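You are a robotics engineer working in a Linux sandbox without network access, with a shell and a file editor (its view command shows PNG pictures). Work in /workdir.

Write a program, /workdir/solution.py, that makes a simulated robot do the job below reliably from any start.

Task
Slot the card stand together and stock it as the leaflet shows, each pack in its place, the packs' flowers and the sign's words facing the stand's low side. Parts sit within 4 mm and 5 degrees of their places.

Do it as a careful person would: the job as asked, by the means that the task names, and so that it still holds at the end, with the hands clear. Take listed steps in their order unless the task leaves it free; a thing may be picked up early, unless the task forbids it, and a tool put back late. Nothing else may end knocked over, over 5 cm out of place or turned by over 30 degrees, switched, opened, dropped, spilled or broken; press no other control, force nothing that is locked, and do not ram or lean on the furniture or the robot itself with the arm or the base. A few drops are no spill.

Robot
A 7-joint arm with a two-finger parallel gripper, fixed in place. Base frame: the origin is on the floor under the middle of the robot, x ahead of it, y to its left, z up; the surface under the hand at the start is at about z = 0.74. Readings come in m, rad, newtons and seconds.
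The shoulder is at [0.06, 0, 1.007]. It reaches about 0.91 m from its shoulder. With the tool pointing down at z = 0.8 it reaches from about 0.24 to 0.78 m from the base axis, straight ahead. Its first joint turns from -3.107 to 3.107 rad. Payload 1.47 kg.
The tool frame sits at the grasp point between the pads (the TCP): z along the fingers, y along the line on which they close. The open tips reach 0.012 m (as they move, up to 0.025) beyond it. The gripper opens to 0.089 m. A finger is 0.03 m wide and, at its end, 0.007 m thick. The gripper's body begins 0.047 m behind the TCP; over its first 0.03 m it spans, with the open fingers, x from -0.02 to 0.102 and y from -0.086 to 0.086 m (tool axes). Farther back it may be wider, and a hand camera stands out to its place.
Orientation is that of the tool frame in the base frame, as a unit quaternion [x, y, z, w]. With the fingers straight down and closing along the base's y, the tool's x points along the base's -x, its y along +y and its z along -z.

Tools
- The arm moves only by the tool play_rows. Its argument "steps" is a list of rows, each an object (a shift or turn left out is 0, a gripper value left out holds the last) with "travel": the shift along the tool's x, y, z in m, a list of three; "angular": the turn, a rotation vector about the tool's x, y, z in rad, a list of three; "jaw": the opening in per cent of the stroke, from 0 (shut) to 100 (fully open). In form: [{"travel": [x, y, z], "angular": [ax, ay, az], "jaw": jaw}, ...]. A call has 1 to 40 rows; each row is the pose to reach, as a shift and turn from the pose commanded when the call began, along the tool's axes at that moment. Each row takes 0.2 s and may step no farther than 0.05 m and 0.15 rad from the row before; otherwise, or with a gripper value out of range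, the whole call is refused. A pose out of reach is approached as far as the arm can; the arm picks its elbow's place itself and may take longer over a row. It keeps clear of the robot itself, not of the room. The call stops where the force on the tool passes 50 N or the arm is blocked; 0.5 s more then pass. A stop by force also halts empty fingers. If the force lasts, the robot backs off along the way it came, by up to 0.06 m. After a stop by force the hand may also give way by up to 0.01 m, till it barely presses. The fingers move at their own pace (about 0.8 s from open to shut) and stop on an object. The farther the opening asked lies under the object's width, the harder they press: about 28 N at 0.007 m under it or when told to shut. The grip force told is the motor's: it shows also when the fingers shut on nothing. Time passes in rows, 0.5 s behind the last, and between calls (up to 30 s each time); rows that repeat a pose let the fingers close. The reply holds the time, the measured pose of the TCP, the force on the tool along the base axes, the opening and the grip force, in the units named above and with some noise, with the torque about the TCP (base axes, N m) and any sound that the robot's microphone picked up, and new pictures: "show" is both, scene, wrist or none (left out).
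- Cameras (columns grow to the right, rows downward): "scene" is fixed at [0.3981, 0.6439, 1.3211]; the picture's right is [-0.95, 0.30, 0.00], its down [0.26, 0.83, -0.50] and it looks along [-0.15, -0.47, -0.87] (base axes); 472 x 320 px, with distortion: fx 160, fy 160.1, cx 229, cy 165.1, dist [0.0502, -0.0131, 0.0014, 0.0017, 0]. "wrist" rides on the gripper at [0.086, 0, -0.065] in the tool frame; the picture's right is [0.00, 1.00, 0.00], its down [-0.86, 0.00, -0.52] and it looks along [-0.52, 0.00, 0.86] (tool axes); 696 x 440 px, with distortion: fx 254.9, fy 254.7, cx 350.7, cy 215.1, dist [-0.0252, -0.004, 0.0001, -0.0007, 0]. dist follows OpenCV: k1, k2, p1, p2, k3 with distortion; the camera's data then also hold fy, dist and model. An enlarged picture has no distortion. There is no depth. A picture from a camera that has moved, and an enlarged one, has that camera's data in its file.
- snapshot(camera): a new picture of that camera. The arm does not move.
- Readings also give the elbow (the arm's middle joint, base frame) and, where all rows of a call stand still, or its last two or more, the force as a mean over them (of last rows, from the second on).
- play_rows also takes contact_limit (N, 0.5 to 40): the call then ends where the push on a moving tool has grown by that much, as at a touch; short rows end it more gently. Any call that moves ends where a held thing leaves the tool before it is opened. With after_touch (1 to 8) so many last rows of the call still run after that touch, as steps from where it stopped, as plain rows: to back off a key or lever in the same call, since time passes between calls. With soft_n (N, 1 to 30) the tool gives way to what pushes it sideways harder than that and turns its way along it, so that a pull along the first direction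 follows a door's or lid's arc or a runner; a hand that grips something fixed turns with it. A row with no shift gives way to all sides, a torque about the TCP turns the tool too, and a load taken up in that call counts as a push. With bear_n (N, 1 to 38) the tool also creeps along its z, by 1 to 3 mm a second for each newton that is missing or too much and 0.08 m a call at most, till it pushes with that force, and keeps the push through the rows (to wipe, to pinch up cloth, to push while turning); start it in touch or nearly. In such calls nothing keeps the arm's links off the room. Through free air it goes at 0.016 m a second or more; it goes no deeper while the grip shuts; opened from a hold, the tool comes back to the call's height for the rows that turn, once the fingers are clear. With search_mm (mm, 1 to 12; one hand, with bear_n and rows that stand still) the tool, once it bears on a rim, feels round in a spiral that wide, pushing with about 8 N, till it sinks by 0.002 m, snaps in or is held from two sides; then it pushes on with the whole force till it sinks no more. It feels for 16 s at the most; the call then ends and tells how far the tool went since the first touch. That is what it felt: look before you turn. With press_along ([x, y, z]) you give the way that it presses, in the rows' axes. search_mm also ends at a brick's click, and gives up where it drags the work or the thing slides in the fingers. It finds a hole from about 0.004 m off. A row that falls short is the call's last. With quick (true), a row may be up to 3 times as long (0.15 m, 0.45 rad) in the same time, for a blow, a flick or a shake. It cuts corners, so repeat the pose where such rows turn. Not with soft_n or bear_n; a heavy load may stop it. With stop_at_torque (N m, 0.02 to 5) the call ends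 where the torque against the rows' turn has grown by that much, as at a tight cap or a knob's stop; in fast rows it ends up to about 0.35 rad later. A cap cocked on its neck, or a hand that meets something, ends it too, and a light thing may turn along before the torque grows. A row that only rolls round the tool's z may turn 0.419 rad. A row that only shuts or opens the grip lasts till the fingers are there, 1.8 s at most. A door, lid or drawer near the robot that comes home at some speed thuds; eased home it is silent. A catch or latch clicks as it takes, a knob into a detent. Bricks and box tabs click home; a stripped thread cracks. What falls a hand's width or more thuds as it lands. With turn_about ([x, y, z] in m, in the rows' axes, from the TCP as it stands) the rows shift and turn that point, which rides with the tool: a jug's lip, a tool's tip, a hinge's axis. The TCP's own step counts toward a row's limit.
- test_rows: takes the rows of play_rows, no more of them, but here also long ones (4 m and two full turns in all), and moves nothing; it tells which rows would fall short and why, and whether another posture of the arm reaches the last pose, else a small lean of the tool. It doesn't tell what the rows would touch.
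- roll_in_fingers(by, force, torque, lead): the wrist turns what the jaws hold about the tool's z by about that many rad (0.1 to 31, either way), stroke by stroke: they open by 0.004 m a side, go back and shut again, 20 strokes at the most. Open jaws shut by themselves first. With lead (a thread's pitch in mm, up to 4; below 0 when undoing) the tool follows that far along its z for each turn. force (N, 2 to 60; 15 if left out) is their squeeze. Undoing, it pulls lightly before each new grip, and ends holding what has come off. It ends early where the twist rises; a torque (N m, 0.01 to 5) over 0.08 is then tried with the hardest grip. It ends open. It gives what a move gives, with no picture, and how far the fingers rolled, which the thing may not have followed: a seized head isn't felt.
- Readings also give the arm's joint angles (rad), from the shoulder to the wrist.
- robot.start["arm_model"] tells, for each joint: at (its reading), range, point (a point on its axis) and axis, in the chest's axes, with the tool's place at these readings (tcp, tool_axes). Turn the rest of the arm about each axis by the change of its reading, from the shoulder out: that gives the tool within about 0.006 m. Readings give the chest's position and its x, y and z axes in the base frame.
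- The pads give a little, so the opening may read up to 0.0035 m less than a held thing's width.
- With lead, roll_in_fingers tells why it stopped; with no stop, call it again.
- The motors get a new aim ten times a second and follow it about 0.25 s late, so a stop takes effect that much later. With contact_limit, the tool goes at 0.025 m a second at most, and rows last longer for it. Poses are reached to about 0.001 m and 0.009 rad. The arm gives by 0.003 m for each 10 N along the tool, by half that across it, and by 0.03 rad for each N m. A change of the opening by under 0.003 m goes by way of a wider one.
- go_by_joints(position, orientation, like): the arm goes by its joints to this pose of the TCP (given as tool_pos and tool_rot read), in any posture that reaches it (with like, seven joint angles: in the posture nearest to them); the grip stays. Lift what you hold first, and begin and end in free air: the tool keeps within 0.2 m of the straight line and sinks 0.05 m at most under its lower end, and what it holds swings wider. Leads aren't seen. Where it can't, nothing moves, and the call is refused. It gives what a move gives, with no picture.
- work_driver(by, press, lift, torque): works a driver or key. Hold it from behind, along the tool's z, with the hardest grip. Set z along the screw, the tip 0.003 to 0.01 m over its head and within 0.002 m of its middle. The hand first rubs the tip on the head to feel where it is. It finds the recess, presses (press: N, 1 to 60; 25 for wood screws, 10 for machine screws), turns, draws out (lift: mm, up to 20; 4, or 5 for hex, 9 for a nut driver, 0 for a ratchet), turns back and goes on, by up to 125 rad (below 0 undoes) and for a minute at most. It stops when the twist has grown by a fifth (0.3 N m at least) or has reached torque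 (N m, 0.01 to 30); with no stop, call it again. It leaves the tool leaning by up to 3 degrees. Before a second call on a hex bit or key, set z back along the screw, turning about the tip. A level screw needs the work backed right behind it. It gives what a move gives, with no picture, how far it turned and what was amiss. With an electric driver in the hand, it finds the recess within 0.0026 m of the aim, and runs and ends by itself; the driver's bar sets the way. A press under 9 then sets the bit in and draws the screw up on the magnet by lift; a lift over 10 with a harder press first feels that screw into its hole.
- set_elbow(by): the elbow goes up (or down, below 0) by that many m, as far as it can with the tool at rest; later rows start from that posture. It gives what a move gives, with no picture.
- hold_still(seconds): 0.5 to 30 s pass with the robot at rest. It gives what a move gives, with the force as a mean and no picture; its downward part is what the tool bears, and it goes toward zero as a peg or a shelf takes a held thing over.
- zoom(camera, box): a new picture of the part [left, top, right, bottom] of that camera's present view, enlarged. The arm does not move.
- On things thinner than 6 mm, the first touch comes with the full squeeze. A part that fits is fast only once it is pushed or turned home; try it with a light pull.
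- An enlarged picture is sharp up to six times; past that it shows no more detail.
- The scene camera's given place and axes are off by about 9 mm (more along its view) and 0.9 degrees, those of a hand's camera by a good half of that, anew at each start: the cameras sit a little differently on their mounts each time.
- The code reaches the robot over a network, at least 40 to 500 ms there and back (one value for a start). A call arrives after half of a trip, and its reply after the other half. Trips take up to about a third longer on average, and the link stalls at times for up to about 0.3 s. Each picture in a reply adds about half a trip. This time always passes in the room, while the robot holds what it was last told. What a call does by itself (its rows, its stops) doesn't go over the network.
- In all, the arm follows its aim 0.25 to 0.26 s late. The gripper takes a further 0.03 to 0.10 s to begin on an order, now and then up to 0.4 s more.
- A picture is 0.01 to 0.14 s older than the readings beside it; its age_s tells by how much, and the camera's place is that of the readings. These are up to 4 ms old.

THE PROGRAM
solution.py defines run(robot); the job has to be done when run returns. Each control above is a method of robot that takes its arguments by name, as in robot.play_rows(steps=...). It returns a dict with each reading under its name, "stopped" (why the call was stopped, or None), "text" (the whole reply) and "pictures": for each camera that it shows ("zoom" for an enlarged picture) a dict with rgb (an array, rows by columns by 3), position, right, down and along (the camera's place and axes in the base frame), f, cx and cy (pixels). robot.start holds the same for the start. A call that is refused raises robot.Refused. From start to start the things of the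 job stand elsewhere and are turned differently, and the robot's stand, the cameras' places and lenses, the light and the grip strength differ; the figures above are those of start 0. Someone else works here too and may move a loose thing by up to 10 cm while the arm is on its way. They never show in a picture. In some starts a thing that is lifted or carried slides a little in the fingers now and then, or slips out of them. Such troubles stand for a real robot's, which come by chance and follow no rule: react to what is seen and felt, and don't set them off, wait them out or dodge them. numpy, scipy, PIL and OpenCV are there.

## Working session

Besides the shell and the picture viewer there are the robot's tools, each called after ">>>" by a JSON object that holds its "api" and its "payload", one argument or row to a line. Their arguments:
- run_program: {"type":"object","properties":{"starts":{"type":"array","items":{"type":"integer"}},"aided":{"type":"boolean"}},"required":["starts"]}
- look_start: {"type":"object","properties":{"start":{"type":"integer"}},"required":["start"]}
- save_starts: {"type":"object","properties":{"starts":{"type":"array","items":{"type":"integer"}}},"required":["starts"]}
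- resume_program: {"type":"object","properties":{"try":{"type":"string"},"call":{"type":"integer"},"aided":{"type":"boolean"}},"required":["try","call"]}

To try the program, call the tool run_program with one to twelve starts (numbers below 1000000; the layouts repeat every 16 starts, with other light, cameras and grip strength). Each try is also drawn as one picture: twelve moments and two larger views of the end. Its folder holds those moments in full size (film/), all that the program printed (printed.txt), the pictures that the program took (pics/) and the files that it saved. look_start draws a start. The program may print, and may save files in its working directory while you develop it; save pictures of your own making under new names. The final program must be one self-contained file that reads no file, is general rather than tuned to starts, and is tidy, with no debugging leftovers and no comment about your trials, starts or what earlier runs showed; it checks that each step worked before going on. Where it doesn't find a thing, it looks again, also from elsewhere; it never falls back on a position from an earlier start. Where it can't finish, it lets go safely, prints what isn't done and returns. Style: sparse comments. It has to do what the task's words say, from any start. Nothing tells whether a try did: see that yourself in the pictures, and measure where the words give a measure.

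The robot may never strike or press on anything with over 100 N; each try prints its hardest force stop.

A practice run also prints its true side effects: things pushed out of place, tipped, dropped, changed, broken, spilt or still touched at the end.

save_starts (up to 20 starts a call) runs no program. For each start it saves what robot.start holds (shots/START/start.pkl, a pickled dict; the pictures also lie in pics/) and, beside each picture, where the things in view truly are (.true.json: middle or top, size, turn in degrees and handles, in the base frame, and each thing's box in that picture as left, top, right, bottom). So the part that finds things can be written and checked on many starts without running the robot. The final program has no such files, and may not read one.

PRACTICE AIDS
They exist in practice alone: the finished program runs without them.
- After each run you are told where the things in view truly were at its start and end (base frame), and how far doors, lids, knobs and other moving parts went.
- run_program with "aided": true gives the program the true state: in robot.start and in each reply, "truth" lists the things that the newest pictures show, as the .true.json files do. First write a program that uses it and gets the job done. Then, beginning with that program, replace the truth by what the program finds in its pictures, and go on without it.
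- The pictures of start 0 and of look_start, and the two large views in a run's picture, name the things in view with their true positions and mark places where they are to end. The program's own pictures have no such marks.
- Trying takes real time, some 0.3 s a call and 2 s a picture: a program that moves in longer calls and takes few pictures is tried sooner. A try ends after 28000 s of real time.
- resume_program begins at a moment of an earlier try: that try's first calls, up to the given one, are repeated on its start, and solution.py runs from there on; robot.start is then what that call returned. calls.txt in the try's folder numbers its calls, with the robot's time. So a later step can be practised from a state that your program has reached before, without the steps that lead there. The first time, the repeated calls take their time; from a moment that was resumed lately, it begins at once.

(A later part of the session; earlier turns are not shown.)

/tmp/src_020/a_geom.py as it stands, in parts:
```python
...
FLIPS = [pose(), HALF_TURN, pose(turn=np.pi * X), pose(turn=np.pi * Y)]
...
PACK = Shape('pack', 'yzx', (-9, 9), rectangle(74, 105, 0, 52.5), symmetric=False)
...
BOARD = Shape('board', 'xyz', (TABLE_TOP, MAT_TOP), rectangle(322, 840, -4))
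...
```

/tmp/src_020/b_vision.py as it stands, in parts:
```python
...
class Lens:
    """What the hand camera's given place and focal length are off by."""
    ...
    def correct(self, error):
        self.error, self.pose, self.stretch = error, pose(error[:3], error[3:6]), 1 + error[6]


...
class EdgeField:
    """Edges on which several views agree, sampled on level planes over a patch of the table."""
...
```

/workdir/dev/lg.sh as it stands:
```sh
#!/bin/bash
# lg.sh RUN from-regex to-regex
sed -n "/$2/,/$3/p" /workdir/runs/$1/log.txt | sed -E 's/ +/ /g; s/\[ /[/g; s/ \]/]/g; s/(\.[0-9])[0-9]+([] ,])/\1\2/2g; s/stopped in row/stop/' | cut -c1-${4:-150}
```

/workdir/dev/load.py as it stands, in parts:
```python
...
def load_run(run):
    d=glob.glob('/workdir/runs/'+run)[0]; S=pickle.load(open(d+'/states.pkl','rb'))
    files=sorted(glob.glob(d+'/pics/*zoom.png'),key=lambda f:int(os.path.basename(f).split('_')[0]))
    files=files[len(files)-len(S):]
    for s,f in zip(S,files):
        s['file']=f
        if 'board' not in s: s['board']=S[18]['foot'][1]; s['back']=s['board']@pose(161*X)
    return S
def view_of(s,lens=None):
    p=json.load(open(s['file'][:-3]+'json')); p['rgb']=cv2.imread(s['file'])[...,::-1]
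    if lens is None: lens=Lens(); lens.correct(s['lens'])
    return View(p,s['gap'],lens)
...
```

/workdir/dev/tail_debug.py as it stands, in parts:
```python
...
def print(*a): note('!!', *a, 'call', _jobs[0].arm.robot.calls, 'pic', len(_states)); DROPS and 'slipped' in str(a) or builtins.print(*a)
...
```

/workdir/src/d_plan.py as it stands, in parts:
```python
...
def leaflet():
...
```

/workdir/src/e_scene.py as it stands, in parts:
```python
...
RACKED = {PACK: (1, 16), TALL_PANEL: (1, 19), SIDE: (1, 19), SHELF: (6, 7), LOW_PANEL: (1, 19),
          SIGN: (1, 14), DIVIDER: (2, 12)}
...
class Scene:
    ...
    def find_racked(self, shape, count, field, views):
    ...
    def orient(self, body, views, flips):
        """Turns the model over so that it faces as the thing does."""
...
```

>>> {"api": "run_program", "payload": {
  "starts": [48,51,52,53,54,55,57,58,59,60,62,63],
  "aided": true
}}

```text
start 48: the program ran to its end; ended at 1152 s after 514 calls; force stops 0; side effects: none; picture: runs/021_start48/film.png
truly, at the start (base frame, m): stepped side middle [0.571, 0.313, 0.819], turned 45.0 degrees; stepped side middle [0.603, 0.281, 0.819], turned -135.0 degrees; low panel middle [0.226, 0.58, 0.782], turned -45.0 degrees; tall panel middle [0.252, 0.606, 0.797], turned -45.0 degrees; tall panel middle [0.279, 0.632, 0.797], turned -45.0 degrees; tall panel middle [0.305, 0.658, 0.797], turned -45.0 degrees; stand shelf middle [0.189, 0.542, 0.761], turned -44.0 degrees; divider middle [0.429, 0.174, 0.782], turned 45.0 degrees; stand shelf middle [0.156, 0.51, 0.761], turned -47.0 degrees; divider middle [0.46, 0.142, 0.782], turned 45.0 degrees; stand shelf middle [0.124, 0.477, 0.761], turned -44.0 degrees; divider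 middle [0.492, 0.11, 0.782], turned 45.0 degrees; pink card pack middle [0.721, 0.159, 0.804], turned -45.0 degrees; green card pack middle [0.692, 0.265, 0.804], turned -45.0 degrees; yellow card pack middle [0.682, 0.12, 0.804], turned -45.0 degrees; blue card pack middle [0.759, 0.198, 0.804], turned -45.0 degrees
truly, at the end (base frame, m): stepped side middle [0.356, 0.433, 0.82], turned 44.0 degrees; stepped side middle [0.473, 0.313, 0.82], turned 44.0 degrees; low panel middle [0.387, 0.346, 0.801], turned -46.0 degrees; tall panel middle [0.406, 0.364, 0.816], turned -46.0 degrees; tall panel middle [0.424, 0.382, 0.846], turned -46.0 degrees; tall panel middle [0.443, 0.401, 0.876], turned -46.0 degrees; divider middle [0.433, 0.391, 0.884], turned 44.0 degrees; pink card pack middle [0.368, 0.383, 0.856], turned -46.0 degrees; green card pack middle [0.424, 0.325, 0.856], turned -46.0 degrees; yellow card pack middle [0.387, 0.402, 0.886], turned -46.0 degrees; blue card pack middle [0.445, 0.344, 0.886], turned -46.0 degrees; purple card pack middle [0.405, 0.42, 0.916], turned -46.0 degrees; orange card pack middle [0.463, 0.362, 0.916], turned -46.0 degrees; card stand work board middle [0.412, 0.369, 0.755], turned -45.0 degrees; stand foot middle [0.408, 0.367, 0.758], turned -46.0 degrees; card stand leaflet middle [0.673, 0.564, 0.873], turned -47.0 degrees
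pink pack: it has slid in the fingers
pink pack: it has slid in the fingers
The stand is built and stocked.
real 2613 cpu 145

start 51: the program did not end by itself; ended at 75 s after 47 calls; force stops 0; side effects: none; picture: runs/021_start51/film.png
truly, at the start (base frame, m): stepped side middle [0.535, 0.349, 0.819], turned 45.0 degrees; stepped side middle [0.568, 0.316, 0.819], turned -135.0 degrees; low panel middle [0.191, 0.615, 0.782], turned -45.0 degrees; tall panel middle [0.217, 0.641, 0.797], turned -45.0 degrees; tall panel middle [0.243, 0.668, 0.797], turned -45.0 degrees; tall panel middle [0.269, 0.694, 0.797], turned -45.0 degrees; stand shelf middle [0.153, 0.578, 0.761], turned -44.0 degrees; divider middle [0.393, 0.209, 0.782], turned 45.0 degrees; stand shelf middle [0.121, 0.545, 0.761], turned -47.0 degrees; divider middle [0.425, 0.177, 0.782], turned 45.0 degrees; stand shelf middle [0.088, 0.513, 0.761], turned -44.0 degrees; divider middle [0.457, 0.146, 0.782], turned 45.0 degrees; pink card pack middle [0.685, 0.194, 0.804], turned -45.0 degrees; green card pack middle [0.657, 0.301, 0.804], turned -45.0 degrees; yellow card pack middle [0.646, 0.156, 0.804], turned -45.0 degrees; blue card pack middle [0.724, 0.233, 0.804], turned -45.0 degrees
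truly, at the end (base frame, m): stepped side middle [0.535, 0.349, 0.819], turned 45.0 degrees; stepped side middle [0.568, 0.316, 0.819], turned -135.0 degrees; low panel middle [0.191, 0.615, 0.782], turned -45.0 degrees; tall panel middle [0.217, 0.641, 0.797], turned -45.0 degrees; tall panel middle [0.243, 0.668, 0.797], turned -45.0 degrees; tall panel middle [0.269, 0.694, 0.797], turned -45.0 degrees; stand shelf middle [0.153, 0.578, 0.761], turned -44.0 degrees; divider middle [0.393, 0.209, 0.782], turned 45.0 degrees; stand shelf middle [0.121, 0.545, 0.761], turned -47.0 degrees; divider middle [0.425, 0.177, 0.782], turned 45.0 degrees; stand shelf middle [0.088, 0.513, 0.761], turned -44.0 degrees; divider middle [0.457, 0.146, 0.782], turned 45.0 degrees; pink card pack middle [0.685, 0.194, 0.804], turned -45.0 degrees; green card pack middle [0.657, 0.301, 0.804], turned -45.0 degrees; yellow card pack middle [0.646, 0.156, 0.804], turned -45.0 degrees; blue card pack middle [0.724, 0.233, 0.804], turned -45.0 degrees

start 52: the program ran to its end; ended at 985 s after 466 calls; force stops 0; side effects: none; picture: runs/021_start52/film.png
truly, at the start (base frame, m): stepped side middle [0.606, 0.207, 0.819], turned 45.0 degrees; stepped side middle [0.639, 0.175, 0.819], turned -135.0 degrees; low panel middle [0.262, 0.474, 0.782], turned -45.0 degrees; tall panel middle [0.288, 0.5, 0.797], turned -45.0 degrees; tall panel middle [0.314, 0.526, 0.797], turned -45.0 degrees; tall panel middle [0.34, 0.552, 0.797], turned -45.0 degrees; stand shelf middle [0.224, 0.436, 0.761], turned -44.0 degrees; divider middle [0.464, 0.068, 0.782], turned 45.0 degrees; stand shelf middle [0.192, 0.404, 0.761], turned -47.0 degrees; divider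 middle [0.496, 0.036, 0.782], turned 45.0 degrees; stand shelf middle [0.159, 0.371, 0.761], turned -44.0 degrees; divider middle [0.528, 0.004, 0.782], turned 45.0 degrees; pink card pack middle [0.756, 0.053, 0.804], turned -45.0 degrees; green card pack middle [0.728, 0.159, 0.804], turned -45.0 degrees; yellow card pack middle [0.717, 0.014, 0.804], turned -45.0 degrees; blue card pack middle [0.795, 0.092, 0.804], turned -45.0 degrees
truly, at the end (base frame, m): stepped side middle [0.392, 0.327, 0.82], turned 44.0 degrees; stepped side middle [0.509, 0.207, 0.82], turned 44.0 degrees; low panel middle [0.422, 0.239, 0.801], turned -46.0 degrees; tall panel middle [0.441, 0.258, 0.816], turned -46.0 degrees; tall panel middle [0.46, 0.276, 0.846], turned -46.0 degrees; tall panel middle [0.478, 0.294, 0.876], turned -46.0 degrees; stand shelf middle [0.469, 0.285, 0.859], turned -46.0 degrees; divider middle [0.469, 0.285, 0.884], turned 44.0 degrees; pink card pack middle [0.403, 0.278, 0.856], turned -47.0 degrees; green card pack middle [0.462, 0.221, 0.856], turned -46.0 degrees; yellow card pack middle [0.423, 0.297, 0.886], turned -45.0 degrees; blue card pack middle [0.478, 0.237, 0.886], turned -46.0 degrees; purple card pack middle [0.441, 0.315, 0.916], turned -46.0 degrees; orange card pack middle [0.498, 0.256, 0.916], turned -45.0 degrees; card stand work board middle [0.447, 0.263, 0.755], turned -45.0 degrees; card stand leaflet middle [0.705, 0.445, 0.873], turned -51.0 degrees
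The stand is built and stocked.
real 2477 cpu 147

start 53: the program ran to its end; ended at 1870 s after 783 calls; force stops 0; side effects: none; picture: runs/021_start53/film.png
truly, at the start (base frame, m): stepped side middle [0.571, 0.243, 0.819], turned 45.0 degrees; stepped side middle [0.603, 0.21, 0.819], turned -135.0 degrees; low panel middle [0.226, 0.509, 0.782], turned -45.0 degrees; tall panel middle [0.252, 0.535, 0.797], turned -45.0 degrees; tall panel middle [0.279, 0.561, 0.797], turned -45.0 degrees; tall panel middle [0.305, 0.588, 0.797], turned -45.0 degrees; stand shelf middle [0.189, 0.472, 0.761], turned -44.0 degrees; divider middle [0.429, 0.103, 0.782], turned 45.0 degrees; stand shelf middle [0.156, 0.439, 0.761], turned -47.0 degrees; divider middle [0.46, 0.071, 0.782], turned 45.0 degrees; stand shelf middle [0.124, 0.407, 0.761], turned -44.0 degrees; divider middle [0.492, 0.04, 0.782], turned 45.0 degrees; pink card pack middle [0.721, 0.088, 0.804], turned -45.0 degrees; green card pack middle [0.692, 0.194, 0.804], turned -45.0 degrees; yellow card pack middle [0.682, 0.049, 0.804], turned -45.0 degrees; blue card pack middle [0.759, 0.127, 0.804], turned -45.0 degrees
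truly, at the end (base frame, m): stepped side middle [0.355, 0.363, 0.82], turned 45.0 degrees; stepped side middle [0.474, 0.244, 0.82], turned 45.0 degrees; low panel middle [0.387, 0.276, 0.801], turned -45.0 degrees; tall panel middle [0.405, 0.294, 0.816], turned -45.0 degrees; tall panel middle [0.424, 0.313, 0.846], turned -45.0 degrees; tall panel middle [0.442, 0.331, 0.876], turned -45.0 degrees; stand shelf middle [0.434, 0.322, 0.859], turned -45.0 degrees; divider middle [0.434, 0.322, 0.884], turned 45.0 degrees; pink card pack middle [0.368, 0.313, 0.856], turned -45.0 degrees; green card pack middle [0.425, 0.255, 0.856], turned -45.0 degrees; yellow card pack middle [0.387, 0.332, 0.886], turned -45.0 degrees; blue card pack middle [0.445, 0.275, 0.886], turned -45.0 degrees; purple card pack middle [0.406, 0.35, 0.916], turned -45.0 degrees; orange card pack middle [0.463, 0.292, 0.916], turned -45.0 degrees; stand sign middle [0.365, 0.255, 0.776], turned -45.0 degrees; card stand work board middle [0.412, 0.298, 0.755], turned -45.0 degrees
left side: it has slid in the fingers
front shelf: it slipped out of the fingers
front shelf: it slipped out of the fingers
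middle shelf: it is not where it was
middle shelf: it has slid in the fingers
front tall panel: it has slid in the fingers
middle divider: it has slid in the fingers
purple pack: it has slid in the fingers
purple pack: it slipped out of the fingers
The stand is built and stocked.
real 3493 cpu 281

start 54: the program ran to its end; ended at 1577 s after 634 calls; force stops 0; side effects: none; picture: runs/021_start54/film.png
truly, at the start (base frame, m): stepped side middle [0.571, 0.384, 0.819], turned 45.0 degrees; stepped side middle [0.603, 0.351, 0.819], turned -135.0 degrees; low panel middle [0.226, 0.651, 0.782], turned -45.0 degrees; tall panel middle [0.252, 0.677, 0.797], turned -45.0 degrees; tall panel middle [0.279, 0.703, 0.797], turned -45.0 degrees; tall panel middle [0.305, 0.729, 0.797], turned -45.0 degrees; stand shelf middle [0.189, 0.613, 0.761], turned -44.0 degrees; divider middle [0.429, 0.245, 0.782], turned 45.0 degrees; stand shelf middle [0.156, 0.581, 0.761], turned -47.0 degrees; divider middle [0.46, 0.213, 0.782], turned 45.0 degrees; stand shelf middle [0.124, 0.548, 0.761], turned -44.0 degrees; divider middle [0.492, 0.181, 0.782], turned 45.0 degrees; pink card pack middle [0.721, 0.23, 0.804], turned -45.0 degrees; green card pack middle [0.692, 0.336, 0.804], turned -45.0 degrees; yellow card pack middle [0.682, 0.191, 0.804], turned -45.0 degrees; blue card pack middle [0.759, 0.269, 0.804], turned -45.0 degrees
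truly, at the end (base frame, m): stepped side middle [0.354, 0.505, 0.82], turned 45.0 degrees; stepped side middle [0.473, 0.386, 0.82], turned 45.0 degrees; low panel middle [0.386, 0.417, 0.801], turned -45.0 degrees; tall panel middle [0.404, 0.436, 0.816], turned -45.0 degrees; tall panel middle [0.422, 0.455, 0.846], turned -45.0 degrees; tall panel middle [0.441, 0.473, 0.876], turned -45.0 degrees; stand shelf middle [0.431, 0.464, 0.859], turned -45.0 degrees; stand shelf middle [0.413, 0.445, 0.829], turned -45.0 degrees; stand shelf middle [0.395, 0.427, 0.799], turned -45.0 degrees; divider middle [0.431, 0.464, 0.884], turned 45.0 degrees; pink card pack middle [0.367, 0.457, 0.856], turned -45.0 degrees; green card pack middle [0.424, 0.4, 0.856], turned -45.0 degrees; yellow card pack middle [0.386, 0.474, 0.886], turned -45.0 degrees; blue card pack middle [0.444, 0.416, 0.886], turned -45.0 degrees; purple card pack middle [0.404, 0.494, 0.916], turned -45.0 degrees; orange card pack middle [0.432, 0.203, 0.766], turned 29.0 degrees
front divider: the hand cannot get hold of it
front divider: the hand cannot get hold of it
front divider: the arm did not get there
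front divider: the fingers did not close on it as planned
front divider: the fingers did not close on it as planned
front divider: the fingers did not close on it as planned
Stopped: the front divider could not be put in its place.
Not done: front divider.
real 3070 cpu 257

start 55: the program ran to its end; ended at 1032 s after 485 calls; force stops 0; side effects: none; picture: runs/021_start55/film.png
truly, at the start (base frame, m): stepped side middle [0.571, 0.243, 0.819], turned 45.0 degrees; stepped side middle [0.603, 0.21, 0.819], turned -135.0 degrees; low panel middle [0.226, 0.509, 0.782], turned -45.0 degrees; tall panel middle [0.252, 0.535, 0.797], turned -45.0 degrees; tall panel middle [0.279, 0.561, 0.797], turned -45.0 degrees; tall panel middle [0.305, 0.588, 0.797], turned -45.0 degrees; stand shelf middle [0.189, 0.472, 0.761], turned -44.0 degrees; divider middle [0.429, 0.103, 0.782], turned 45.0 degrees; stand shelf middle [0.156, 0.439, 0.761], turned -47.0 degrees; divider middle [0.46, 0.071, 0.782], turned 45.0 degrees; stand shelf middle [0.124, 0.407, 0.761], turned -44.0 degrees; divider middle [0.492, 0.04, 0.782], turned 45.0 degrees; pink card pack middle [0.721, 0.088, 0.804], turned -45.0 degrees; green card pack middle [0.692, 0.194, 0.804], turned -45.0 degrees; yellow card pack middle [0.682, 0.049, 0.804], turned -45.0 degrees; blue card pack middle [0.759, 0.127, 0.804], turned -45.0 degrees
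truly, at the end (base frame, m): stepped side middle [0.35, 0.356, 0.82], turned 45.0 degrees; stepped side middle [0.468, 0.237, 0.82], turned 45.0 degrees; low panel middle [0.382, 0.269, 0.801], turned -45.0 degrees; tall panel middle [0.4, 0.287, 0.816], turned -45.0 degrees; tall panel middle [0.419, 0.306, 0.846], turned -45.0 degrees; tall panel middle [0.437, 0.324, 0.876], turned -45.0 degrees; divider middle [0.428, 0.315, 0.884], turned 45.0 degrees; pink card pack middle [0.362, 0.308, 0.856], turned -45.0 degrees; green card pack middle [0.42, 0.249, 0.856], turned -45.0 degrees; yellow card pack middle [0.382, 0.325, 0.886], turned -45.0 degrees; blue card pack middle [0.437, 0.268, 0.886], turned -45.0 degrees; purple card pack middle [0.399, 0.343, 0.916], turned -45.0 degrees; orange card pack middle [0.456, 0.284, 0.916], turned -46.0 degrees; card stand work board middle [0.412, 0.298, 0.755], turned -45.0 degrees; stand foot middle [0.403, 0.29, 0.758], turned -45.0 degrees; card stand leaflet middle [0.632, 0.499, 0.873], turned -51.0 degrees
The stand is built and stocked.
real 2489 cpu 141

start 57: the program ran to its end; ended at 1408 s after 631 calls; force stops 0; side effects: none; picture: runs/021_start57/film.png
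truly, at the start (base frame, m): stepped side middle [0.606, 0.207, 0.819], turned 45.0 degrees; stepped side middle [0.639, 0.175, 0.819], turned -135.0 degrees; low panel middle [0.262, 0.474, 0.782], turned -45.0 degrees; tall panel middle [0.288, 0.5, 0.797], turned -45.0 degrees; tall panel middle [0.314, 0.526, 0.797], turned -45.0 degrees; tall panel middle [0.34, 0.552, 0.797], turned -45.0 degrees; stand shelf middle [0.224, 0.436, 0.761], turned -44.0 degrees; divider middle [0.464, 0.068, 0.782], turned 45.0 degrees; stand shelf middle [0.192, 0.404, 0.761], turned -47.0 degrees; divider middle [0.496, 0.036, 0.782], turned 45.0 degrees; stand shelf middle [0.159, 0.371, 0.761], turned -44.0 degrees; divider middle [0.528, 0.004, 0.782], turned 45.0 degrees; pink card pack middle [0.756, 0.053, 0.804], turned -45.0 degrees; green card pack middle [0.728, 0.159, 0.804], turned -45.0 degrees; yellow card pack middle [0.717, 0.014, 0.804], turned -45.0 degrees; blue card pack middle [0.795, 0.092, 0.804], turned -45.0 degrees
truly, at the end (base frame, m): stepped side middle [0.392, 0.327, 0.82], turned 45.0 degrees; stepped side middle [0.51, 0.208, 0.82], turned 45.0 degrees; low panel middle [0.423, 0.24, 0.801], turned -45.0 degrees; tall panel middle [0.442, 0.258, 0.816], turned -45.0 degrees; tall panel middle [0.46, 0.276, 0.846], turned -45.0 degrees; tall panel middle [0.478, 0.295, 0.876], turned -45.0 degrees; stand shelf middle [0.469, 0.286, 0.859], turned -45.0 degrees; stand shelf middle [0.45, 0.268, 0.829], turned -45.0 degrees; divider middle [0.47, 0.286, 0.884], turned 45.0 degrees; pink card pack middle [0.403, 0.278, 0.856], turned -45.0 degrees; green card pack middle [0.461, 0.219, 0.856], turned -46.0 degrees; yellow card pack middle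 [0.422, 0.297, 0.886], turned -45.0 degrees; blue card pack middle [0.479, 0.238, 0.886], turned -45.0 degrees; purple card pack middle [0.442, 0.315, 0.916], turned -45.0 degrees; orange card pack middle [0.5, 0.256, 0.916], turned -45.0 degrees; stand sign middle [0.401, 0.219, 0.776], turned -45.0 degrees
left side: it has slid in the fingers
left side: it has slid in the fingers
front shelf: it has slid in the fingers
back tall panel: it slipped out of the fingers
The stand is built and stocked.
real 2883 cpu 199

start 58: the program ran to its end; ended at 1041 s after 504 calls; force stops 0; side effects: none; picture: runs/021_start58/film.png
truly, at the start (base frame, m): stepped side middle [0.525, -0.232, 0.819], turned 0.0 degrees; stepped side middle [0.525, -0.278, 0.819], turned -180.0 degrees; low panel middle [0.47, 0.2, 0.782], turned -90.0 degrees; tall panel middle [0.507, 0.2, 0.797], turned -90.0 degrees; tall panel middle [0.544, 0.2, 0.797], turned -90.0 degrees; tall panel middle [0.581, 0.2, 0.797], turned -90.0 degrees; stand shelf middle [0.417, 0.2, 0.761], turned -89.0 degrees; divider middle [0.326, -0.23, 0.782], turned 0.0 degrees; stand shelf middle [0.371, 0.2, 0.761], turned -92.0 degrees; divider middle [0.326, -0.275, 0.782], turned 0.0 degrees; stand shelf middle [0.325, 0.2, 0.761], turned -89.0 degrees; divider middle [0.326, -0.32, 0.782], turned 0.0 degrees; pink card pack middle [0.522, -0.447, 0.804], turned -90.0 degrees; green card pack middle [0.577, -0.352, 0.804], turned -90.0 degrees; yellow card pack middle [0.467, -0.447, 0.804], turned -90.0 degrees; blue card pack middle [0.577, -0.447, 0.804], turned -90.0 degrees
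truly, at the end (base frame, m): stepped side middle [0.459, 0.005, 0.82], turned 0.0 degrees; stepped side middle [0.457, -0.163, 0.82], turned 0.0 degrees; low panel middle [0.419, -0.079, 0.801], turned -90.0 degrees; tall panel middle [0.445, -0.079, 0.816], turned -90.0 degrees; tall panel middle [0.471, -0.079, 0.846], turned -90.0 degrees; tall panel middle [0.497, -0.079, 0.876], turned -90.0 degrees; divider middle [0.433, -0.079, 0.824], turned 0.0 degrees; stand shelf middle [0.458, -0.079, 0.829], turned -90.0 degrees; divider middle [0.459, -0.079, 0.854], turned 0.0 degrees; stand shelf middle [0.432, -0.079, 0.799], turned -90.0 degrees; divider middle [0.484, -0.079, 0.884], turned 0.0 degrees; pink card pack middle [0.432, -0.039, 0.856], turned -90.0 degrees; green card pack middle [0.432, -0.12, 0.856], turned -90.0 degrees; yellow card pack middle [0.46, -0.039, 0.886], turned -90.0 degrees; blue card pack middle [0.458, -0.12, 0.886], turned -91.0 degrees; purple card pack middle [0.484, -0.037, 0.916], turned -91.0 degrees
The stand is built and stocked.
real 2534 cpu 144

start 59: the program ran to its end; ended at 285 s after 145 calls; force stops 0; side effects: none; picture: runs/021_start59/film.png
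truly, at the start (base frame, m): stepped side middle [0.525, -0.182, 0.819], turned 0.0 degrees; stepped side middle [0.525, -0.228, 0.819], turned -180.0 degrees; low panel middle [0.47, 0.25, 0.782], turned -90.0 degrees; tall panel middle [0.507, 0.25, 0.797], turned -90.0 degrees; tall panel middle [0.544, 0.25, 0.797], turned -90.0 degrees; tall panel middle [0.581, 0.25, 0.797], turned -90.0 degrees; stand shelf middle [0.417, 0.25, 0.761], turned -89.0 degrees; divider middle [0.326, -0.18, 0.782], turned 0.0 degrees; stand shelf middle [0.371, 0.25, 0.761], turned -92.0 degrees; divider middle [0.326, -0.225, 0.782], turned 0.0 degrees; stand shelf middle [0.325, 0.25, 0.761], turned -89.0 degrees; divider middle [0.326, -0.27, 0.782], turned 0.0 degrees; pink card pack middle [0.522, -0.397, 0.804], turned -90.0 degrees; green card pack middle [0.577, -0.302, 0.804], turned -90.0 degrees; yellow card pack middle [0.467, -0.397, 0.804], turned -90.0 degrees; blue card pack middle [0.577, -0.397, 0.804], turned -90.0 degrees
truly, at the end (base frame, m): stepped side middle [0.456, 0.054, 0.82], turned 0.0 degrees; stepped side middle [0.455, -0.114, 0.82], turned 0.0 degrees; low panel middle [0.47, 0.25, 0.782], turned -90.0 degrees; tall panel middle [0.507, 0.25, 0.797], turned -90.0 degrees; tall panel middle [0.544, 0.25, 0.797], turned -90.0 degrees; tall panel middle [0.581, 0.25, 0.797], turned -90.0 degrees; stand shelf middle [0.417, 0.25, 0.761], turned -89.0 degrees; divider middle [0.326, -0.18, 0.782], turned 0.0 degrees; stand shelf middle [0.455, -0.029, 0.829], turned -90.0 degrees; divider middle [0.326, -0.225, 0.782], turned 0.0 degrees; stand shelf middle [0.43, -0.03, 0.799], turned -90.0 degrees; divider middle [0.326, -0.27, 0.782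], turned 0.0 degrees; pink card pack middle [0.522, -0.397, 0.804], turned -90.0 degrees; green card pack middle [0.577, -0.302, 0.804], turned -90.0 degrees; yellow card pack middle [0.467, -0.397, 0.804], turned -90.0 degrees; blue card pack middle [0.577, -0.397, 0.804], turned -90.0 degrees
middle shelf: it has slid in the fingers
middle shelf: there is no room to set it down
middle shelf: there is no room to set it down
middle shelf: there is no room to set it down
middle shelf: there is no room to set it down
middle shelf: there is no room to set it down
middle shelf: there is no room to set it down
middle shelf: there is no room to set it down
Stopped: the middle shelf could not be put in its place.
Not done: middle shelf, back shelf, front tall panel, middle tall panel, back tall panel, low panel, front divider, middle divider, back divider, pink pack, green pack, yellow pack, blue pack, purple pack, orange pack, sign.
real 1449 cpu 153

start 60: the program ran to its end; ended at 1319 s after 573 calls; force stops 0; side effects: none; picture: runs/021_start60/film.png
truly, at the start (base frame, m): stepped side middle [0.641, 0.172, 0.819], turned 45.0 degrees; stepped side middle [0.674, 0.139, 0.819], turned -135.0 degrees; low panel middle [0.297, 0.438, 0.782], turned -45.0 degrees; tall panel middle [0.323, 0.465, 0.797], turned -45.0 degrees; tall panel middle [0.349, 0.491, 0.797], turned -45.0 degrees; tall panel middle [0.375, 0.517, 0.797], turned -45.0 degrees; stand shelf middle [0.26, 0.401, 0.761], turned -44.0 degrees; divider middle [0.499, 0.033, 0.782], turned 45.0 degrees; stand shelf middle [0.227, 0.368, 0.761], turned -47.0 degrees; divider middle [0.531, 0.001, 0.782], turned 45.0 degrees; stand shelf middle [0.194, 0.336, 0.761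], turned -44.0 degrees; divider middle [0.563, -0.031, 0.782], turned 45.0 degrees; pink card pack middle [0.791, 0.018, 0.804], turned -45.0 degrees; green card pack middle [0.763, 0.124, 0.804], turned -45.0 degrees; yellow card pack middle [0.752, -0.021, 0.804], turned -45.0 degrees; blue card pack middle [0.83, 0.057, 0.804], turned -45.0 degrees
truly, at the end (base frame, m): stepped side middle [0.426, 0.291, 0.82], turned 44.0 degrees; stepped side middle [0.543, 0.171, 0.82], turned 44.0 degrees; low panel middle [0.457, 0.204, 0.801], turned -46.0 degrees; tall panel middle [0.475, 0.222, 0.816], turned -46.0 degrees; tall panel middle [0.494, 0.24, 0.846], turned -46.0 degrees; tall panel middle [0.513, 0.258, 0.876], turned -46.0 degrees; stand shelf middle [0.503, 0.25, 0.859], turned -46.0 degrees; stand shelf middle [0.485, 0.231, 0.829], turned -46.0 degrees; stand shelf middle [0.467, 0.213, 0.799], turned -46.0 degrees; divider middle [0.503, 0.249, 0.884], turned 44.0 degrees; pink card pack middle [0.438, 0.241, 0.856], turned -46.0 degrees; green card pack middle [0.495, 0.184, 0.856], turned -46.0 degrees; yellow card pack middle [0.457, 0.26, 0.886], turned -46.0 degrees; blue card pack middle [0.514, 0.202, 0.886], turned -46.0 degrees; purple card pack middle [0.474, 0.278, 0.916], turned -45.0 degrees; orange card pack middle [0.532, 0.221, 0.916], turned -46.0 degrees
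middle shelf: it has slid in the fingers
back shelf: it has slid in the fingers
blue pack: it has slid in the fingers
The stand is built and stocked.
real 2764 cpu 152

start 62: the program ran to its end; ended at 951 s after 469 calls; force stops 0; side effects: none; picture: runs/021_start62/film.png
truly, at the start (base frame, m): stepped side middle [0.606, 0.207, 0.819], turned 45.0 degrees; stepped side middle [0.639, 0.175, 0.819], turned -135.0 degrees; low panel middle [0.262, 0.474, 0.782], turned -45.0 degrees; tall panel middle [0.288, 0.5, 0.797], turned -45.0 degrees; tall panel middle [0.314, 0.526, 0.797], turned -45.0 degrees; tall panel middle [0.34, 0.552, 0.797], turned -45.0 degrees; stand shelf middle [0.224, 0.436, 0.761], turned -44.0 degrees; divider middle [0.464, 0.068, 0.782], turned 45.0 degrees; stand shelf middle [0.192, 0.404, 0.761], turned -47.0 degrees; divider middle [0.496, 0.036, 0.782], turned 45.0 degrees; stand shelf middle [0.159, 0.371, 0.761], turned -44.0 degrees; divider middle [0.528, 0.004, 0.782], turned 45.0 degrees; pink card pack middle [0.756, 0.053, 0.804], turned -45.0 degrees; green card pack middle [0.728, 0.159, 0.804], turned -45.0 degrees; yellow card pack middle [0.717, 0.014, 0.804], turned -45.0 degrees; blue card pack middle [0.795, 0.092, 0.804], turned -45.0 degrees
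truly, at the end (base frame, m): stepped side middle [0.391, 0.327, 0.82], turned 44.0 degrees; stepped side middle [0.509, 0.207, 0.82], turned 44.0 degrees; low panel middle [0.422, 0.24, 0.801], turned -46.0 degrees; tall panel middle [0.44, 0.258, 0.816], turned -46.0 degrees; tall panel middle [0.459, 0.276, 0.846], turned -46.0 degrees; tall panel middle [0.478, 0.294, 0.876], turned -45.0 degrees; stand shelf middle [0.469, 0.285, 0.859], turned -46.0 degrees; pink card pack middle [0.404, 0.278, 0.856], turned -46.0 degrees; green card pack middle [0.46, 0.219, 0.856], turned -46.0 degrees; yellow card pack middle [0.422, 0.296, 0.886], turned -45.0 degrees; blue card pack middle [0.48, 0.238, 0.886], turned -46.0 degrees; purple card pack middle [0.44, 0.315, 0.916], turned -46.0 degrees; orange card pack middle [0.498, 0.258, 0.916], turned -45.0 degrees; stand sign middle [0.401, 0.219, 0.776], turned -45.0 degrees; card stand work board middle [0.447, 0.263, 0.755], turned -45.0 degrees; stand foot middle [0.443, 0.261, 0.758], turned -46.0 degrees
The stand is built and stocked.
real 2409 cpu 141

start 63: the program ran to its end; ended at 971 s after 455 calls; force stops 0; side effects: none; picture: runs/021_start63/film.png
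truly, at the start (base frame, m): stepped side middle [0.535, 0.349, 0.819], turned 45.0 degrees; stepped side middle [0.568, 0.316, 0.819], turned -135.0 degrees; low panel middle [0.191, 0.615, 0.782], turned -45.0 degrees; tall panel middle [0.217, 0.641, 0.797], turned -45.0 degrees; tall panel middle [0.243, 0.668, 0.797], turned -45.0 degrees; tall panel middle [0.269, 0.694, 0.797], turned -45.0 degrees; stand shelf middle [0.153, 0.578, 0.761], turned -44.0 degrees; divider middle [0.393, 0.209, 0.782], turned 45.0 degrees; stand shelf middle [0.121, 0.545, 0.761], turned -47.0 degrees; divider middle [0.425, 0.177, 0.782], turned 45.0 degrees; stand shelf middle [0.088, 0.513, 0.761], turned -44.0 degrees; divider middle [0.457, 0.146, 0.782], turned 45.0 degrees; pink card pack middle [0.685, 0.194, 0.804], turned -45.0 degrees; green card pack middle [0.657, 0.301, 0.804], turned -45.0 degrees; yellow card pack middle [0.646, 0.156, 0.804], turned -45.0 degrees; blue card pack middle [0.724, 0.233, 0.804], turned -45.0 degrees
truly, at the end (base frame, m): stepped side middle [0.321, 0.468, 0.82], turned 45.0 degrees; stepped side middle [0.44, 0.349, 0.82], turned 45.0 degrees; low panel middle [0.353, 0.381, 0.801], turned -45.0 degrees; tall panel middle [0.371, 0.399, 0.816], turned -45.0 degrees; tall panel middle [0.39, 0.418, 0.846], turned -45.0 degrees; tall panel middle [0.408, 0.436, 0.876], turned -45.0 degrees; stand shelf middle [0.399, 0.427, 0.859], turned -45.0 degrees; stand shelf middle [0.381, 0.409, 0.829], turned -45.0 degrees; divider middle [0.381, 0.409, 0.854], turned 45.0 degrees; stand shelf middle [0.362, 0.391, 0.799], turned -45.0 degrees; divider middle [0.399, 0.427, 0.884], turned 45.0 degrees; pink card pack middle [0.334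, 0.419, 0.856], turned -45.0 degrees; green card pack middle [0.392, 0.361, 0.856], turned -46.0 degrees; yellow card pack middle [0.351, 0.438, 0.886], turned -45.0 degrees; blue card pack middle [0.41, 0.38, 0.886], turned -45.0 degrees; purple card pack middle [0.37, 0.456, 0.916], turned -45.0 degrees
The stand is built and stocked.
real 2399 cpu 142
```

```bash
cd /workdir; free -m; ls -la runs/021_start51 runs/021_start51/pics | head -30; cat runs/021_start51/printed.txt; tail -5 runs/021_start51/log.txt; tail -3 runs/021_start51/calls.txt; dmesg 2>/dev/null | tail -5; python3 dev/sum.py '021*'
```

```text
               total        used        free      shared  buff/cache   available
Mem:            3984         363        3593          13         260        3621
Swap:              0           0           0
runs/021_start51:
total 1748
drwxr-xr-x  4 agent agent    4096 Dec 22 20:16 .
drwxr-xr-x 68 agent agent    4096 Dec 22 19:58 ..
-rw-r--r--  1 agent agent     862 Jan  1  1970 calls.txt
drwxr-xr-x  2 agent agent    4096 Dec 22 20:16 film
-rw-r--r--  1 agent agent 1645854 Jan  1  1970 film.png
-rw-r--r--  1 agent agent     228 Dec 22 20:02 log.txt
drwxr-xr-x  2 agent agent    4096 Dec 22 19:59 pics
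-rw-r--r--  1 agent agent       0 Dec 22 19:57 printed.txt
-rw-r--r--  1 agent agent   10994 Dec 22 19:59 replies.txt
-rw-r--r--  1 agent agent  104976 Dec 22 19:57 solution.py

runs/021_start51/pics:
total 6892
drwxr-xr-x 2 agent agent   4096 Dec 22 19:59 .
drwxr-xr-x 4 agent agent   4096 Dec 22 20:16 ..
-rw-r--r-- 1 agent agent    273 Jan  1  1970 000_scene.json
-rw-r--r-- 1 agent agent 213375 Jan  1  1970 000_scene.png
-rw-r--r-- 1 agent agent    275 Jan  1  1970 000_wrist.json
-rw-r--r-- 1 agent agent 420362 Jan  1  1970 000_wrist.png
-rw-r--r-- 1 agent agent    201 Jan  1  1970 003_zoom.json
-rw-r--r-- 1 agent agent 459102 Jan  1  1970 003_zoom.png
-rw-r--r-- 1 agent agent    200 Jan  1  1970 006_zoom.json
-rw-r--r-- 1 agent agent 413079 Jan  1  1970 006_zoom.png
-rw-r--r-- 1 agent agent    198 Jan  1  1970 011_zoom.json
-rw-r--r-- 1 agent agent 350456 Jan  1  1970 011_zoom.png
-rw-r--r-- 1 agent agent    197 Jan  1  1970 015_zoom.json
-rw-r--r-- 1 agent agent 355011 Jan  1  1970 015_zoom.png
-rw-r--r-- 1 agent agent    201 Jan  1  1970 021_zoom.json
orient foot [0.972, 0.891]
  board 0.79 [ 0.02 -0.15  0.15] [ 0.25 -0.01 -0.04]
  board 0.96 [ 0.07  0.23 -0.06] [-0.   -0.    0.11]
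orient pack [1.183, 0.879]
orient pack [1.199, 1.03]
45 71.3 s zoom
46 74.9 s play_rows
47 75.1 s zoom
021_start48
  pink pack c289: F1 T@ !slid@110 T@ F0 T@ !slid@117 T@ F0
  sign c479: F40 T@
021_start51
021_start52
021_start53
  left side c47: F0 !slid@20 F0
  front shelf c124: F15 !DROP@43 stray0.83(-135,240,10)(-0.0,-0.0,-1.0) F15 !DROP@56 stray0.96(-149,178,2)(0.0,0.0,1.0) F15
  middle shelf c243: F15 !gone@76 F15 T@ !slid@81 T@ F15
  front tall panel c330: F25 T@+ !slid@111 F25
  middle tall panel c396: F25 T@+
  middle divider c476: F8 !slid@157 F8
  purple pack c635: F0 !slid@208 F0 !DROP@213 stray0.92(-14,152,50)(0.0,0.0,-1.0) F0
021_start54
  front divider c465: !NOHOLD@167+ stray0.58(215,132,5)(-0.1,0.9,0.5) turn6/23 !NOGO@201 turn6/24 !MISGRIP@204 turn6/26 !MISGRIP@209 turn6/21 !MISGRIP@214
021_start55
021_start57
  left side c51: F0 !slid@22 F0 T@ !slid@27 F0
  front shelf c143: F15 T@ !slid@48 T@ F15
  back tall panel c302: F25 !DROP@102 stray0.91(112,171,57)(-0.0,0.1,1.0) F33
021_start58
021_start59
  middle shelf c117: F15 T@ !slid@45 !NOROOM@46++++++
021_start60
  middle shelf c115: F15 !slid@43 T@ F15
  back shelf c175: F15 T@ !slid@62 T@ F15
  blue pack c435: F30 !slid@154 F30
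021_start62
021_start63
```

```bash
cd /workdir && bash dev/lg.sh 021_start59 '^middle shelf' '^zzz' 150 | head -30; n=$(grep -n '^front divider' runs/021_start54/log.txt | tail -1 | cut -d: -f1); sed -n "$((n-24)),\$p" runs/021_start54/log.txt | cut -c1-150 | grep -v "hues\|  foot" | head -60
```

```text
middle shelf 228.7 call 117
 hold True 20.6 34.6 [-0. -6.6 24.62] [-119.2 -119.2 -15.7] lean 15
 look 0.93 [0.2 -0.3 -0.0] [-0.0 -0.0 -0.0]
 gap 20.8 20.6 [0.2, 1.1, 0.8] [0.45 0.5 0.8] [-0.2 -0.3 0.1]
 TRUE SLIP stand shelf [0.31 0.0 -2.9] 0
 watch 8 0.0
!! middle shelf: it has slid in the fingers call 127 pic 45
 foot 0.96 [-0.2 0.1 -0.1] [0. 0. 0.0]
!! middle shelf: there is no room to set it down call 129 pic 46
 foot 0.96 [0.0 -0.0 -0.0] [0. 0. 0.]
!! middle shelf: there is no room to set it down call 131 pic 47
 foot 0.96 [0.0 -0. -0.0] [0. 0. -0.]
!! middle shelf: there is no room to set it down call 133 pic 48
 foot 0.96 [-0. -0.0 -0.] [0. 0. -0.]
!! middle shelf: there is no room to set it down call 135 pic 49
 foot 0.96 [0. 0.0 0.] [0. 0. -0.]
!! middle shelf: there is no room to set it down call 137 pic 50
 foot 0.96 [-0.0 0. -0.] [0. 0. -0.]
!! middle shelf: there is no room to set it down call 139 pic 51
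 foot 0.96 [0.0 -0. 0.0] [0. 0. 0.]
!! middle shelf: there is no room to set it down call 141 pic 52
!! Stopped: the middle shelf could not be put in its place. call 141 pic 52
!! Not done: middle shelf, back shelf, front tall panel, middle tall panel, back tall panel, low panel, front divider, middle divider, back divider, p
  watch 4 1.0
  held 0.92 [-0.02  0.04 -0.01] [ 0.02 -0.03  0.05]
  down 10.4 10 [0.4, 1.3, -0.7] None
  seen 0.94 [-0.22  0.08  0.05] [0.08 0.33 0.1 ]
orient sign [1.552, 1.083, 0.937, 1.003]
review side 0.79 [ 0.6  0.4 -0.3] [-0.47 -0.3   0.03] 
review side 0.79 [-0.23 -0.35  0.28] [-0.01 -0.25 -0.02] 
review tall panel 0.84 [-0.25 -0.14 -0.18] [-0.08 -0.04 -0.29] 
review tall panel 0.82 [-0.05  0.26  0.02] [-0.14 -0.06 -0.25] 
review tall panel 0.84 [-0.24 -0.12 -0.09] [-0.07 -0.15 -0.18] 
review low panel 0.93 [-0.37 -0.11 -0.28] [-0.04  0.04 -0.27] 
review divider 0.73 [1.76 3.24 0.14] [ 1.11 -1.82  8.91] 
review divider 0.73 [ 0.89  0.37 -2.22] [ 2.67 -2.42 -2.67] 
review pack 0.95 [ 0.4  -1.11 -0.92] [-0.05 -0.43 -0.74] 1.0
review pack 0.95 [-0.2   1.85 -0.53] [-0.14 -0.28 -0.18] 1.0
review pack 0.92 [ 1.89 -0.98 -0.6 ] [ 0.23 -0.83 -0.16] 1.0
review pack 0.9 [ 0.97 -0.92 -0.49] [-0.06 -0.04  0.23] 1.0
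review pack 0.9 [ 1.72  0.24 -0.48] [-0.01 -0.5   0.08] 1.0
review pack 0.9 [ 0.89 -0.15 -0.82] [-0.06  0.04 -0.79] 1.0
review sign 0.9 [-0.06 -0.02  0.33] [-0.26  0.04  0.02] 1.1593211
front divider 1111.4 call 465
  seen 0.77 [ 1.77  2.68 -0.03] [ 1.19 -1.84  8.71]
  seen 0.76 [1.74 2.7  0.01] [ 1.19 -1.84  8.79]
  seen 0.73 [1.72 2.81 0.02] [ 1.19 -1.84  8.8 ]
  seen 0.69 [1.72 2.68 0.01] [ 1.19 -1.84  8.79]
orient divider [0.672, 0.668, 0.588, 0.588]
!! front divider: the hand cannot get hold of it call 474 pic 167
  seen 0.62 [ 1.94  2.58 -0.46] [ 1.08 -1.65  8.65]
  seen 0.57 [ 2.05  2.5  -0.74] [ 1.08 -1.65  8.65]
  seen 0.53 [ 1.99  2.54 -0.82] [ 1.08 -1.65  8.65]
  seen 0.71 [ 5.75 -2.62 15.58] [-0.25 -0.54 13.94]
orient divider [0.713, 0.709, 0.689, 0.689]
!! front divider: the hand cannot get hold of it call 492 pic 172
  seen 0.19 [ 5.64 -2.17 15.75] [-0.31 -0.37 13.99]
  seen 0.42 [ 0.09  2.75 14.52] [13.54  9.71 67.87]
  seen 0.56 [-2.2  -4.2  22.69] [1.22 3.03 4.14]
  seen 0.61 [-0.39 13.46 32.92] [-0.15 -0.01 11.41]
  board 0.88 [ 0.48 -0.12  0.15] [-0.    0.   -0.02]
  stray 0.58 [215.41 132.48   5.43] [-0.11  0.88  0.46]
  stray 0.5 [ 207.47 -190.49    3.22] [-0.76 -0.64 -0.14]
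  stray 0.5 [210.74 123.7    8.41] [ 0.05 -0.74  0.67]
  seen 0.62 [254.23 146.28 -64.32] [ 56.1   11.49 -90.48]
  seen 0.48 [278.76 144.09 -54.48] [ 61.06 -25.55 -57.13]
  seen 0.55 [ 233.97 -172.94  -35.31] [ 40.72 108.58 -87.57]
  seen 0.38 [ 222.39 -152.57  -26.54] [ 40.77 106.68 -88.53]
  seen 0.51 [ 235.67 -158.77  -38.96] [ 83.98  60.9  -54.42]
  seen 0.51 [ 235.63 -158.78  -38.79] [ 83.9   61.1  -54.54]
  board 0.96 [-0.43  0.04 -0.16] [-0.    0.    0.01]
  stray 0.53 [ 194.51 -185.59    1.75] [ 0.92  0.38 -0.07]
  seen 0.68 [ 234.27 -227.97  -39.86] [-66.85 -82.06 -81.45]
  seen 0.63 [ 230.04 -203.7   -27.79] [-62.92 -87.49 -86.89]
  seen 0.63 [ 229.58 -205.25  -24.91] [-63.55 -85.92 -86.25]
  seen 0.67 [ 229.07 -209.41  -24.32] [-62.29 -86.72 -87.84]
orient divider [0.671, 0.667, 0.566, 0.566]
  hold False 6 12 [21.14  0.   15.29] [ -0. -90.  -0.] lean 23
!! front divider: the arm did not get there call 578 pic 201
  seen 0.67 [ 229.03 -209.83  -24.13] [-61.94 -86.78 -87.98]
  seen 0.71 [ 229.24 -209.12  -24.3 ] [-61.87 -86.89 -87.83]
orient divider [0.735, 0.731, 0.595, 0.598]
  hold False 6 12 [21.12 -0.   15.29] [-127.28    0.    127.28] lean 24
```

```bash
cd /workdir && cat > /tmp/mem.py <<'E'
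exec(open('/workdir/dev/load.py').read())
import resource
def rss(t): print(t,resource.getrusage(0).ru_maxrss//1024,'MB',round(time.process_time(),1))
rss('base')
S=load_run('021_start63'); last=S[17]; sc=scene_of(last); lens=Lens(); lens.correct(last['lens'])
views=[view_of(s,lens) for s in S[1:17]]; rss('views')
sc.loose=[]
field = EdgeField(views, sc.board.pose, BOARD.size[:2] / 2 + 60)
for shape in RACKED:
    sc.find_racked(shape, sum(s.shape is shape for s in leaflet()), field, views); rss(shape.name)
print([len(v._edges) for v in views],len(field._levels), len(sc.loose))
for b in sc.loose:
    if b.shape is PACK: sc.orient(b,views,FLIPS[:2])
rss('end')
E
python3 /tmp/mem.py; cat dev/plan_test.py dev/lay.py
```

```text
base 270 MB 1.0
views 270 MB 1.1
pack 285 MB 4.2
tall panel 325 MB 6.6
side 362 MB 11.2
shelf 362 MB 14.7
low panel 379 MB 16.5
sign 381 MB 18.0
divider 381 MB 19.7
[2, 3, 2, 3, 3, 2, 2, 2, 2, 2, 2, 2, 2, 2, 2, 3] 20 19
orient pack [1.256, 0.877]
orient pack [1.282, 0.903]
orient pack [1.204, 1.039]
orient pack [1.206, 1.044]
orient pack [1.184, 1.09]
orient pack [1.182, 1.049]
end 381 MB 20.5
exec(open('/workdir/dev/lay.py').read())
for n in (0,3,4,5,6,10,11,12):
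    k,sc,pl=kit(n); out=[]; t=time.time()
    for st in leaflet():
        assign(st,sc,k); r=pl.fitting_hold(st)
        out.append('NONE' if r is None else '%d%s/%d'%(round(np.degrees(angle_between(r[1].tool[:3,2],-Z))),'m'*(r[1].grip is not GRIPS[st.shape]),r[1].opening-r[1].width+.1))
        if r and st.name in ('sign','low panel','orange pack'):
            st.part.pose=st.pose_at(sc.foot,60); T=pl.spot_for(st,r[1],Z); out.append('none' if T is None else (inverse(sc.foot.pose)@T)[:2,3].round())
        place(st,sc)
    print(n,*out,round(time.time()-t,1))
exec(open('/workdir/dev/load.py').read())
def layout(n):
    s=pickle.load(open(f'/workdir/shots/{n}/start.pkl','rb'))
    th=[]
    for c in ('scene','wrist'): th+=json.load(open(f'/workdir/shots/{n}/pics/000_{c}.true.json'))['things']
    f=[t for t in th if 'low panel' in t['name']][0]
    c=np.array(f['centre'])*1000; yaw=np.radians(f['yaw'])+np.pi/2
    if heading(yaw)@c<0: yaw+=np.pi
    foot=pose(c,yaw*Z)@pose((-13,-280,-31.5))
    return Kinematics(s),foot
LAID={SIDE:[(68,-152,1,0),(68,-198,1,np.pi)],DIVIDER:[(-131,y,2,0) for y in(-150,-195,-240)],SIGN:[(-78,-340,1,0)],
 PACK:[(x,y,1,0) for x in(10,64,120) for y in(-272,-367)],TALL_PANEL:[(x,280,1,0) for x in(50,87,124)],LOW_PANEL:[(13,280,1,0)],SHELF:[(x,280,6,0) for x in(-40,-86,-132)]}
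def kit(n):
    k,foot=layout(n); sc=Scene(Body(FOOT,foot)); sc.racks=[Body(r,foot) for r in RACKS]; sc.back_edge=foot@pose(161*X)
    cols=iter(['purple','yellow','orange','pink','green','blue'])
    for sh,L in LAID.items():
        for x,y,z,a in L: sc.loose.append(Body(sh,foot@pose((x,y,z),(a+np.pi*(sh is SIGN))*Z),next(cols) if sh is PACK else '',1))
    return k,sc,Planner(sc,k)
def assign(st,sc,k):
    st.part=min((b for b in sc.loose if (b.shape,b.colour)==(st.shape,st.colour)),key=lambda b:norm(b.middle-k.shoulder))
def place(st,sc):
    sc.loose.remove(st.part); st.part.pose=st.seat_on(sc.foot); sc.placed.append(st.part)
```

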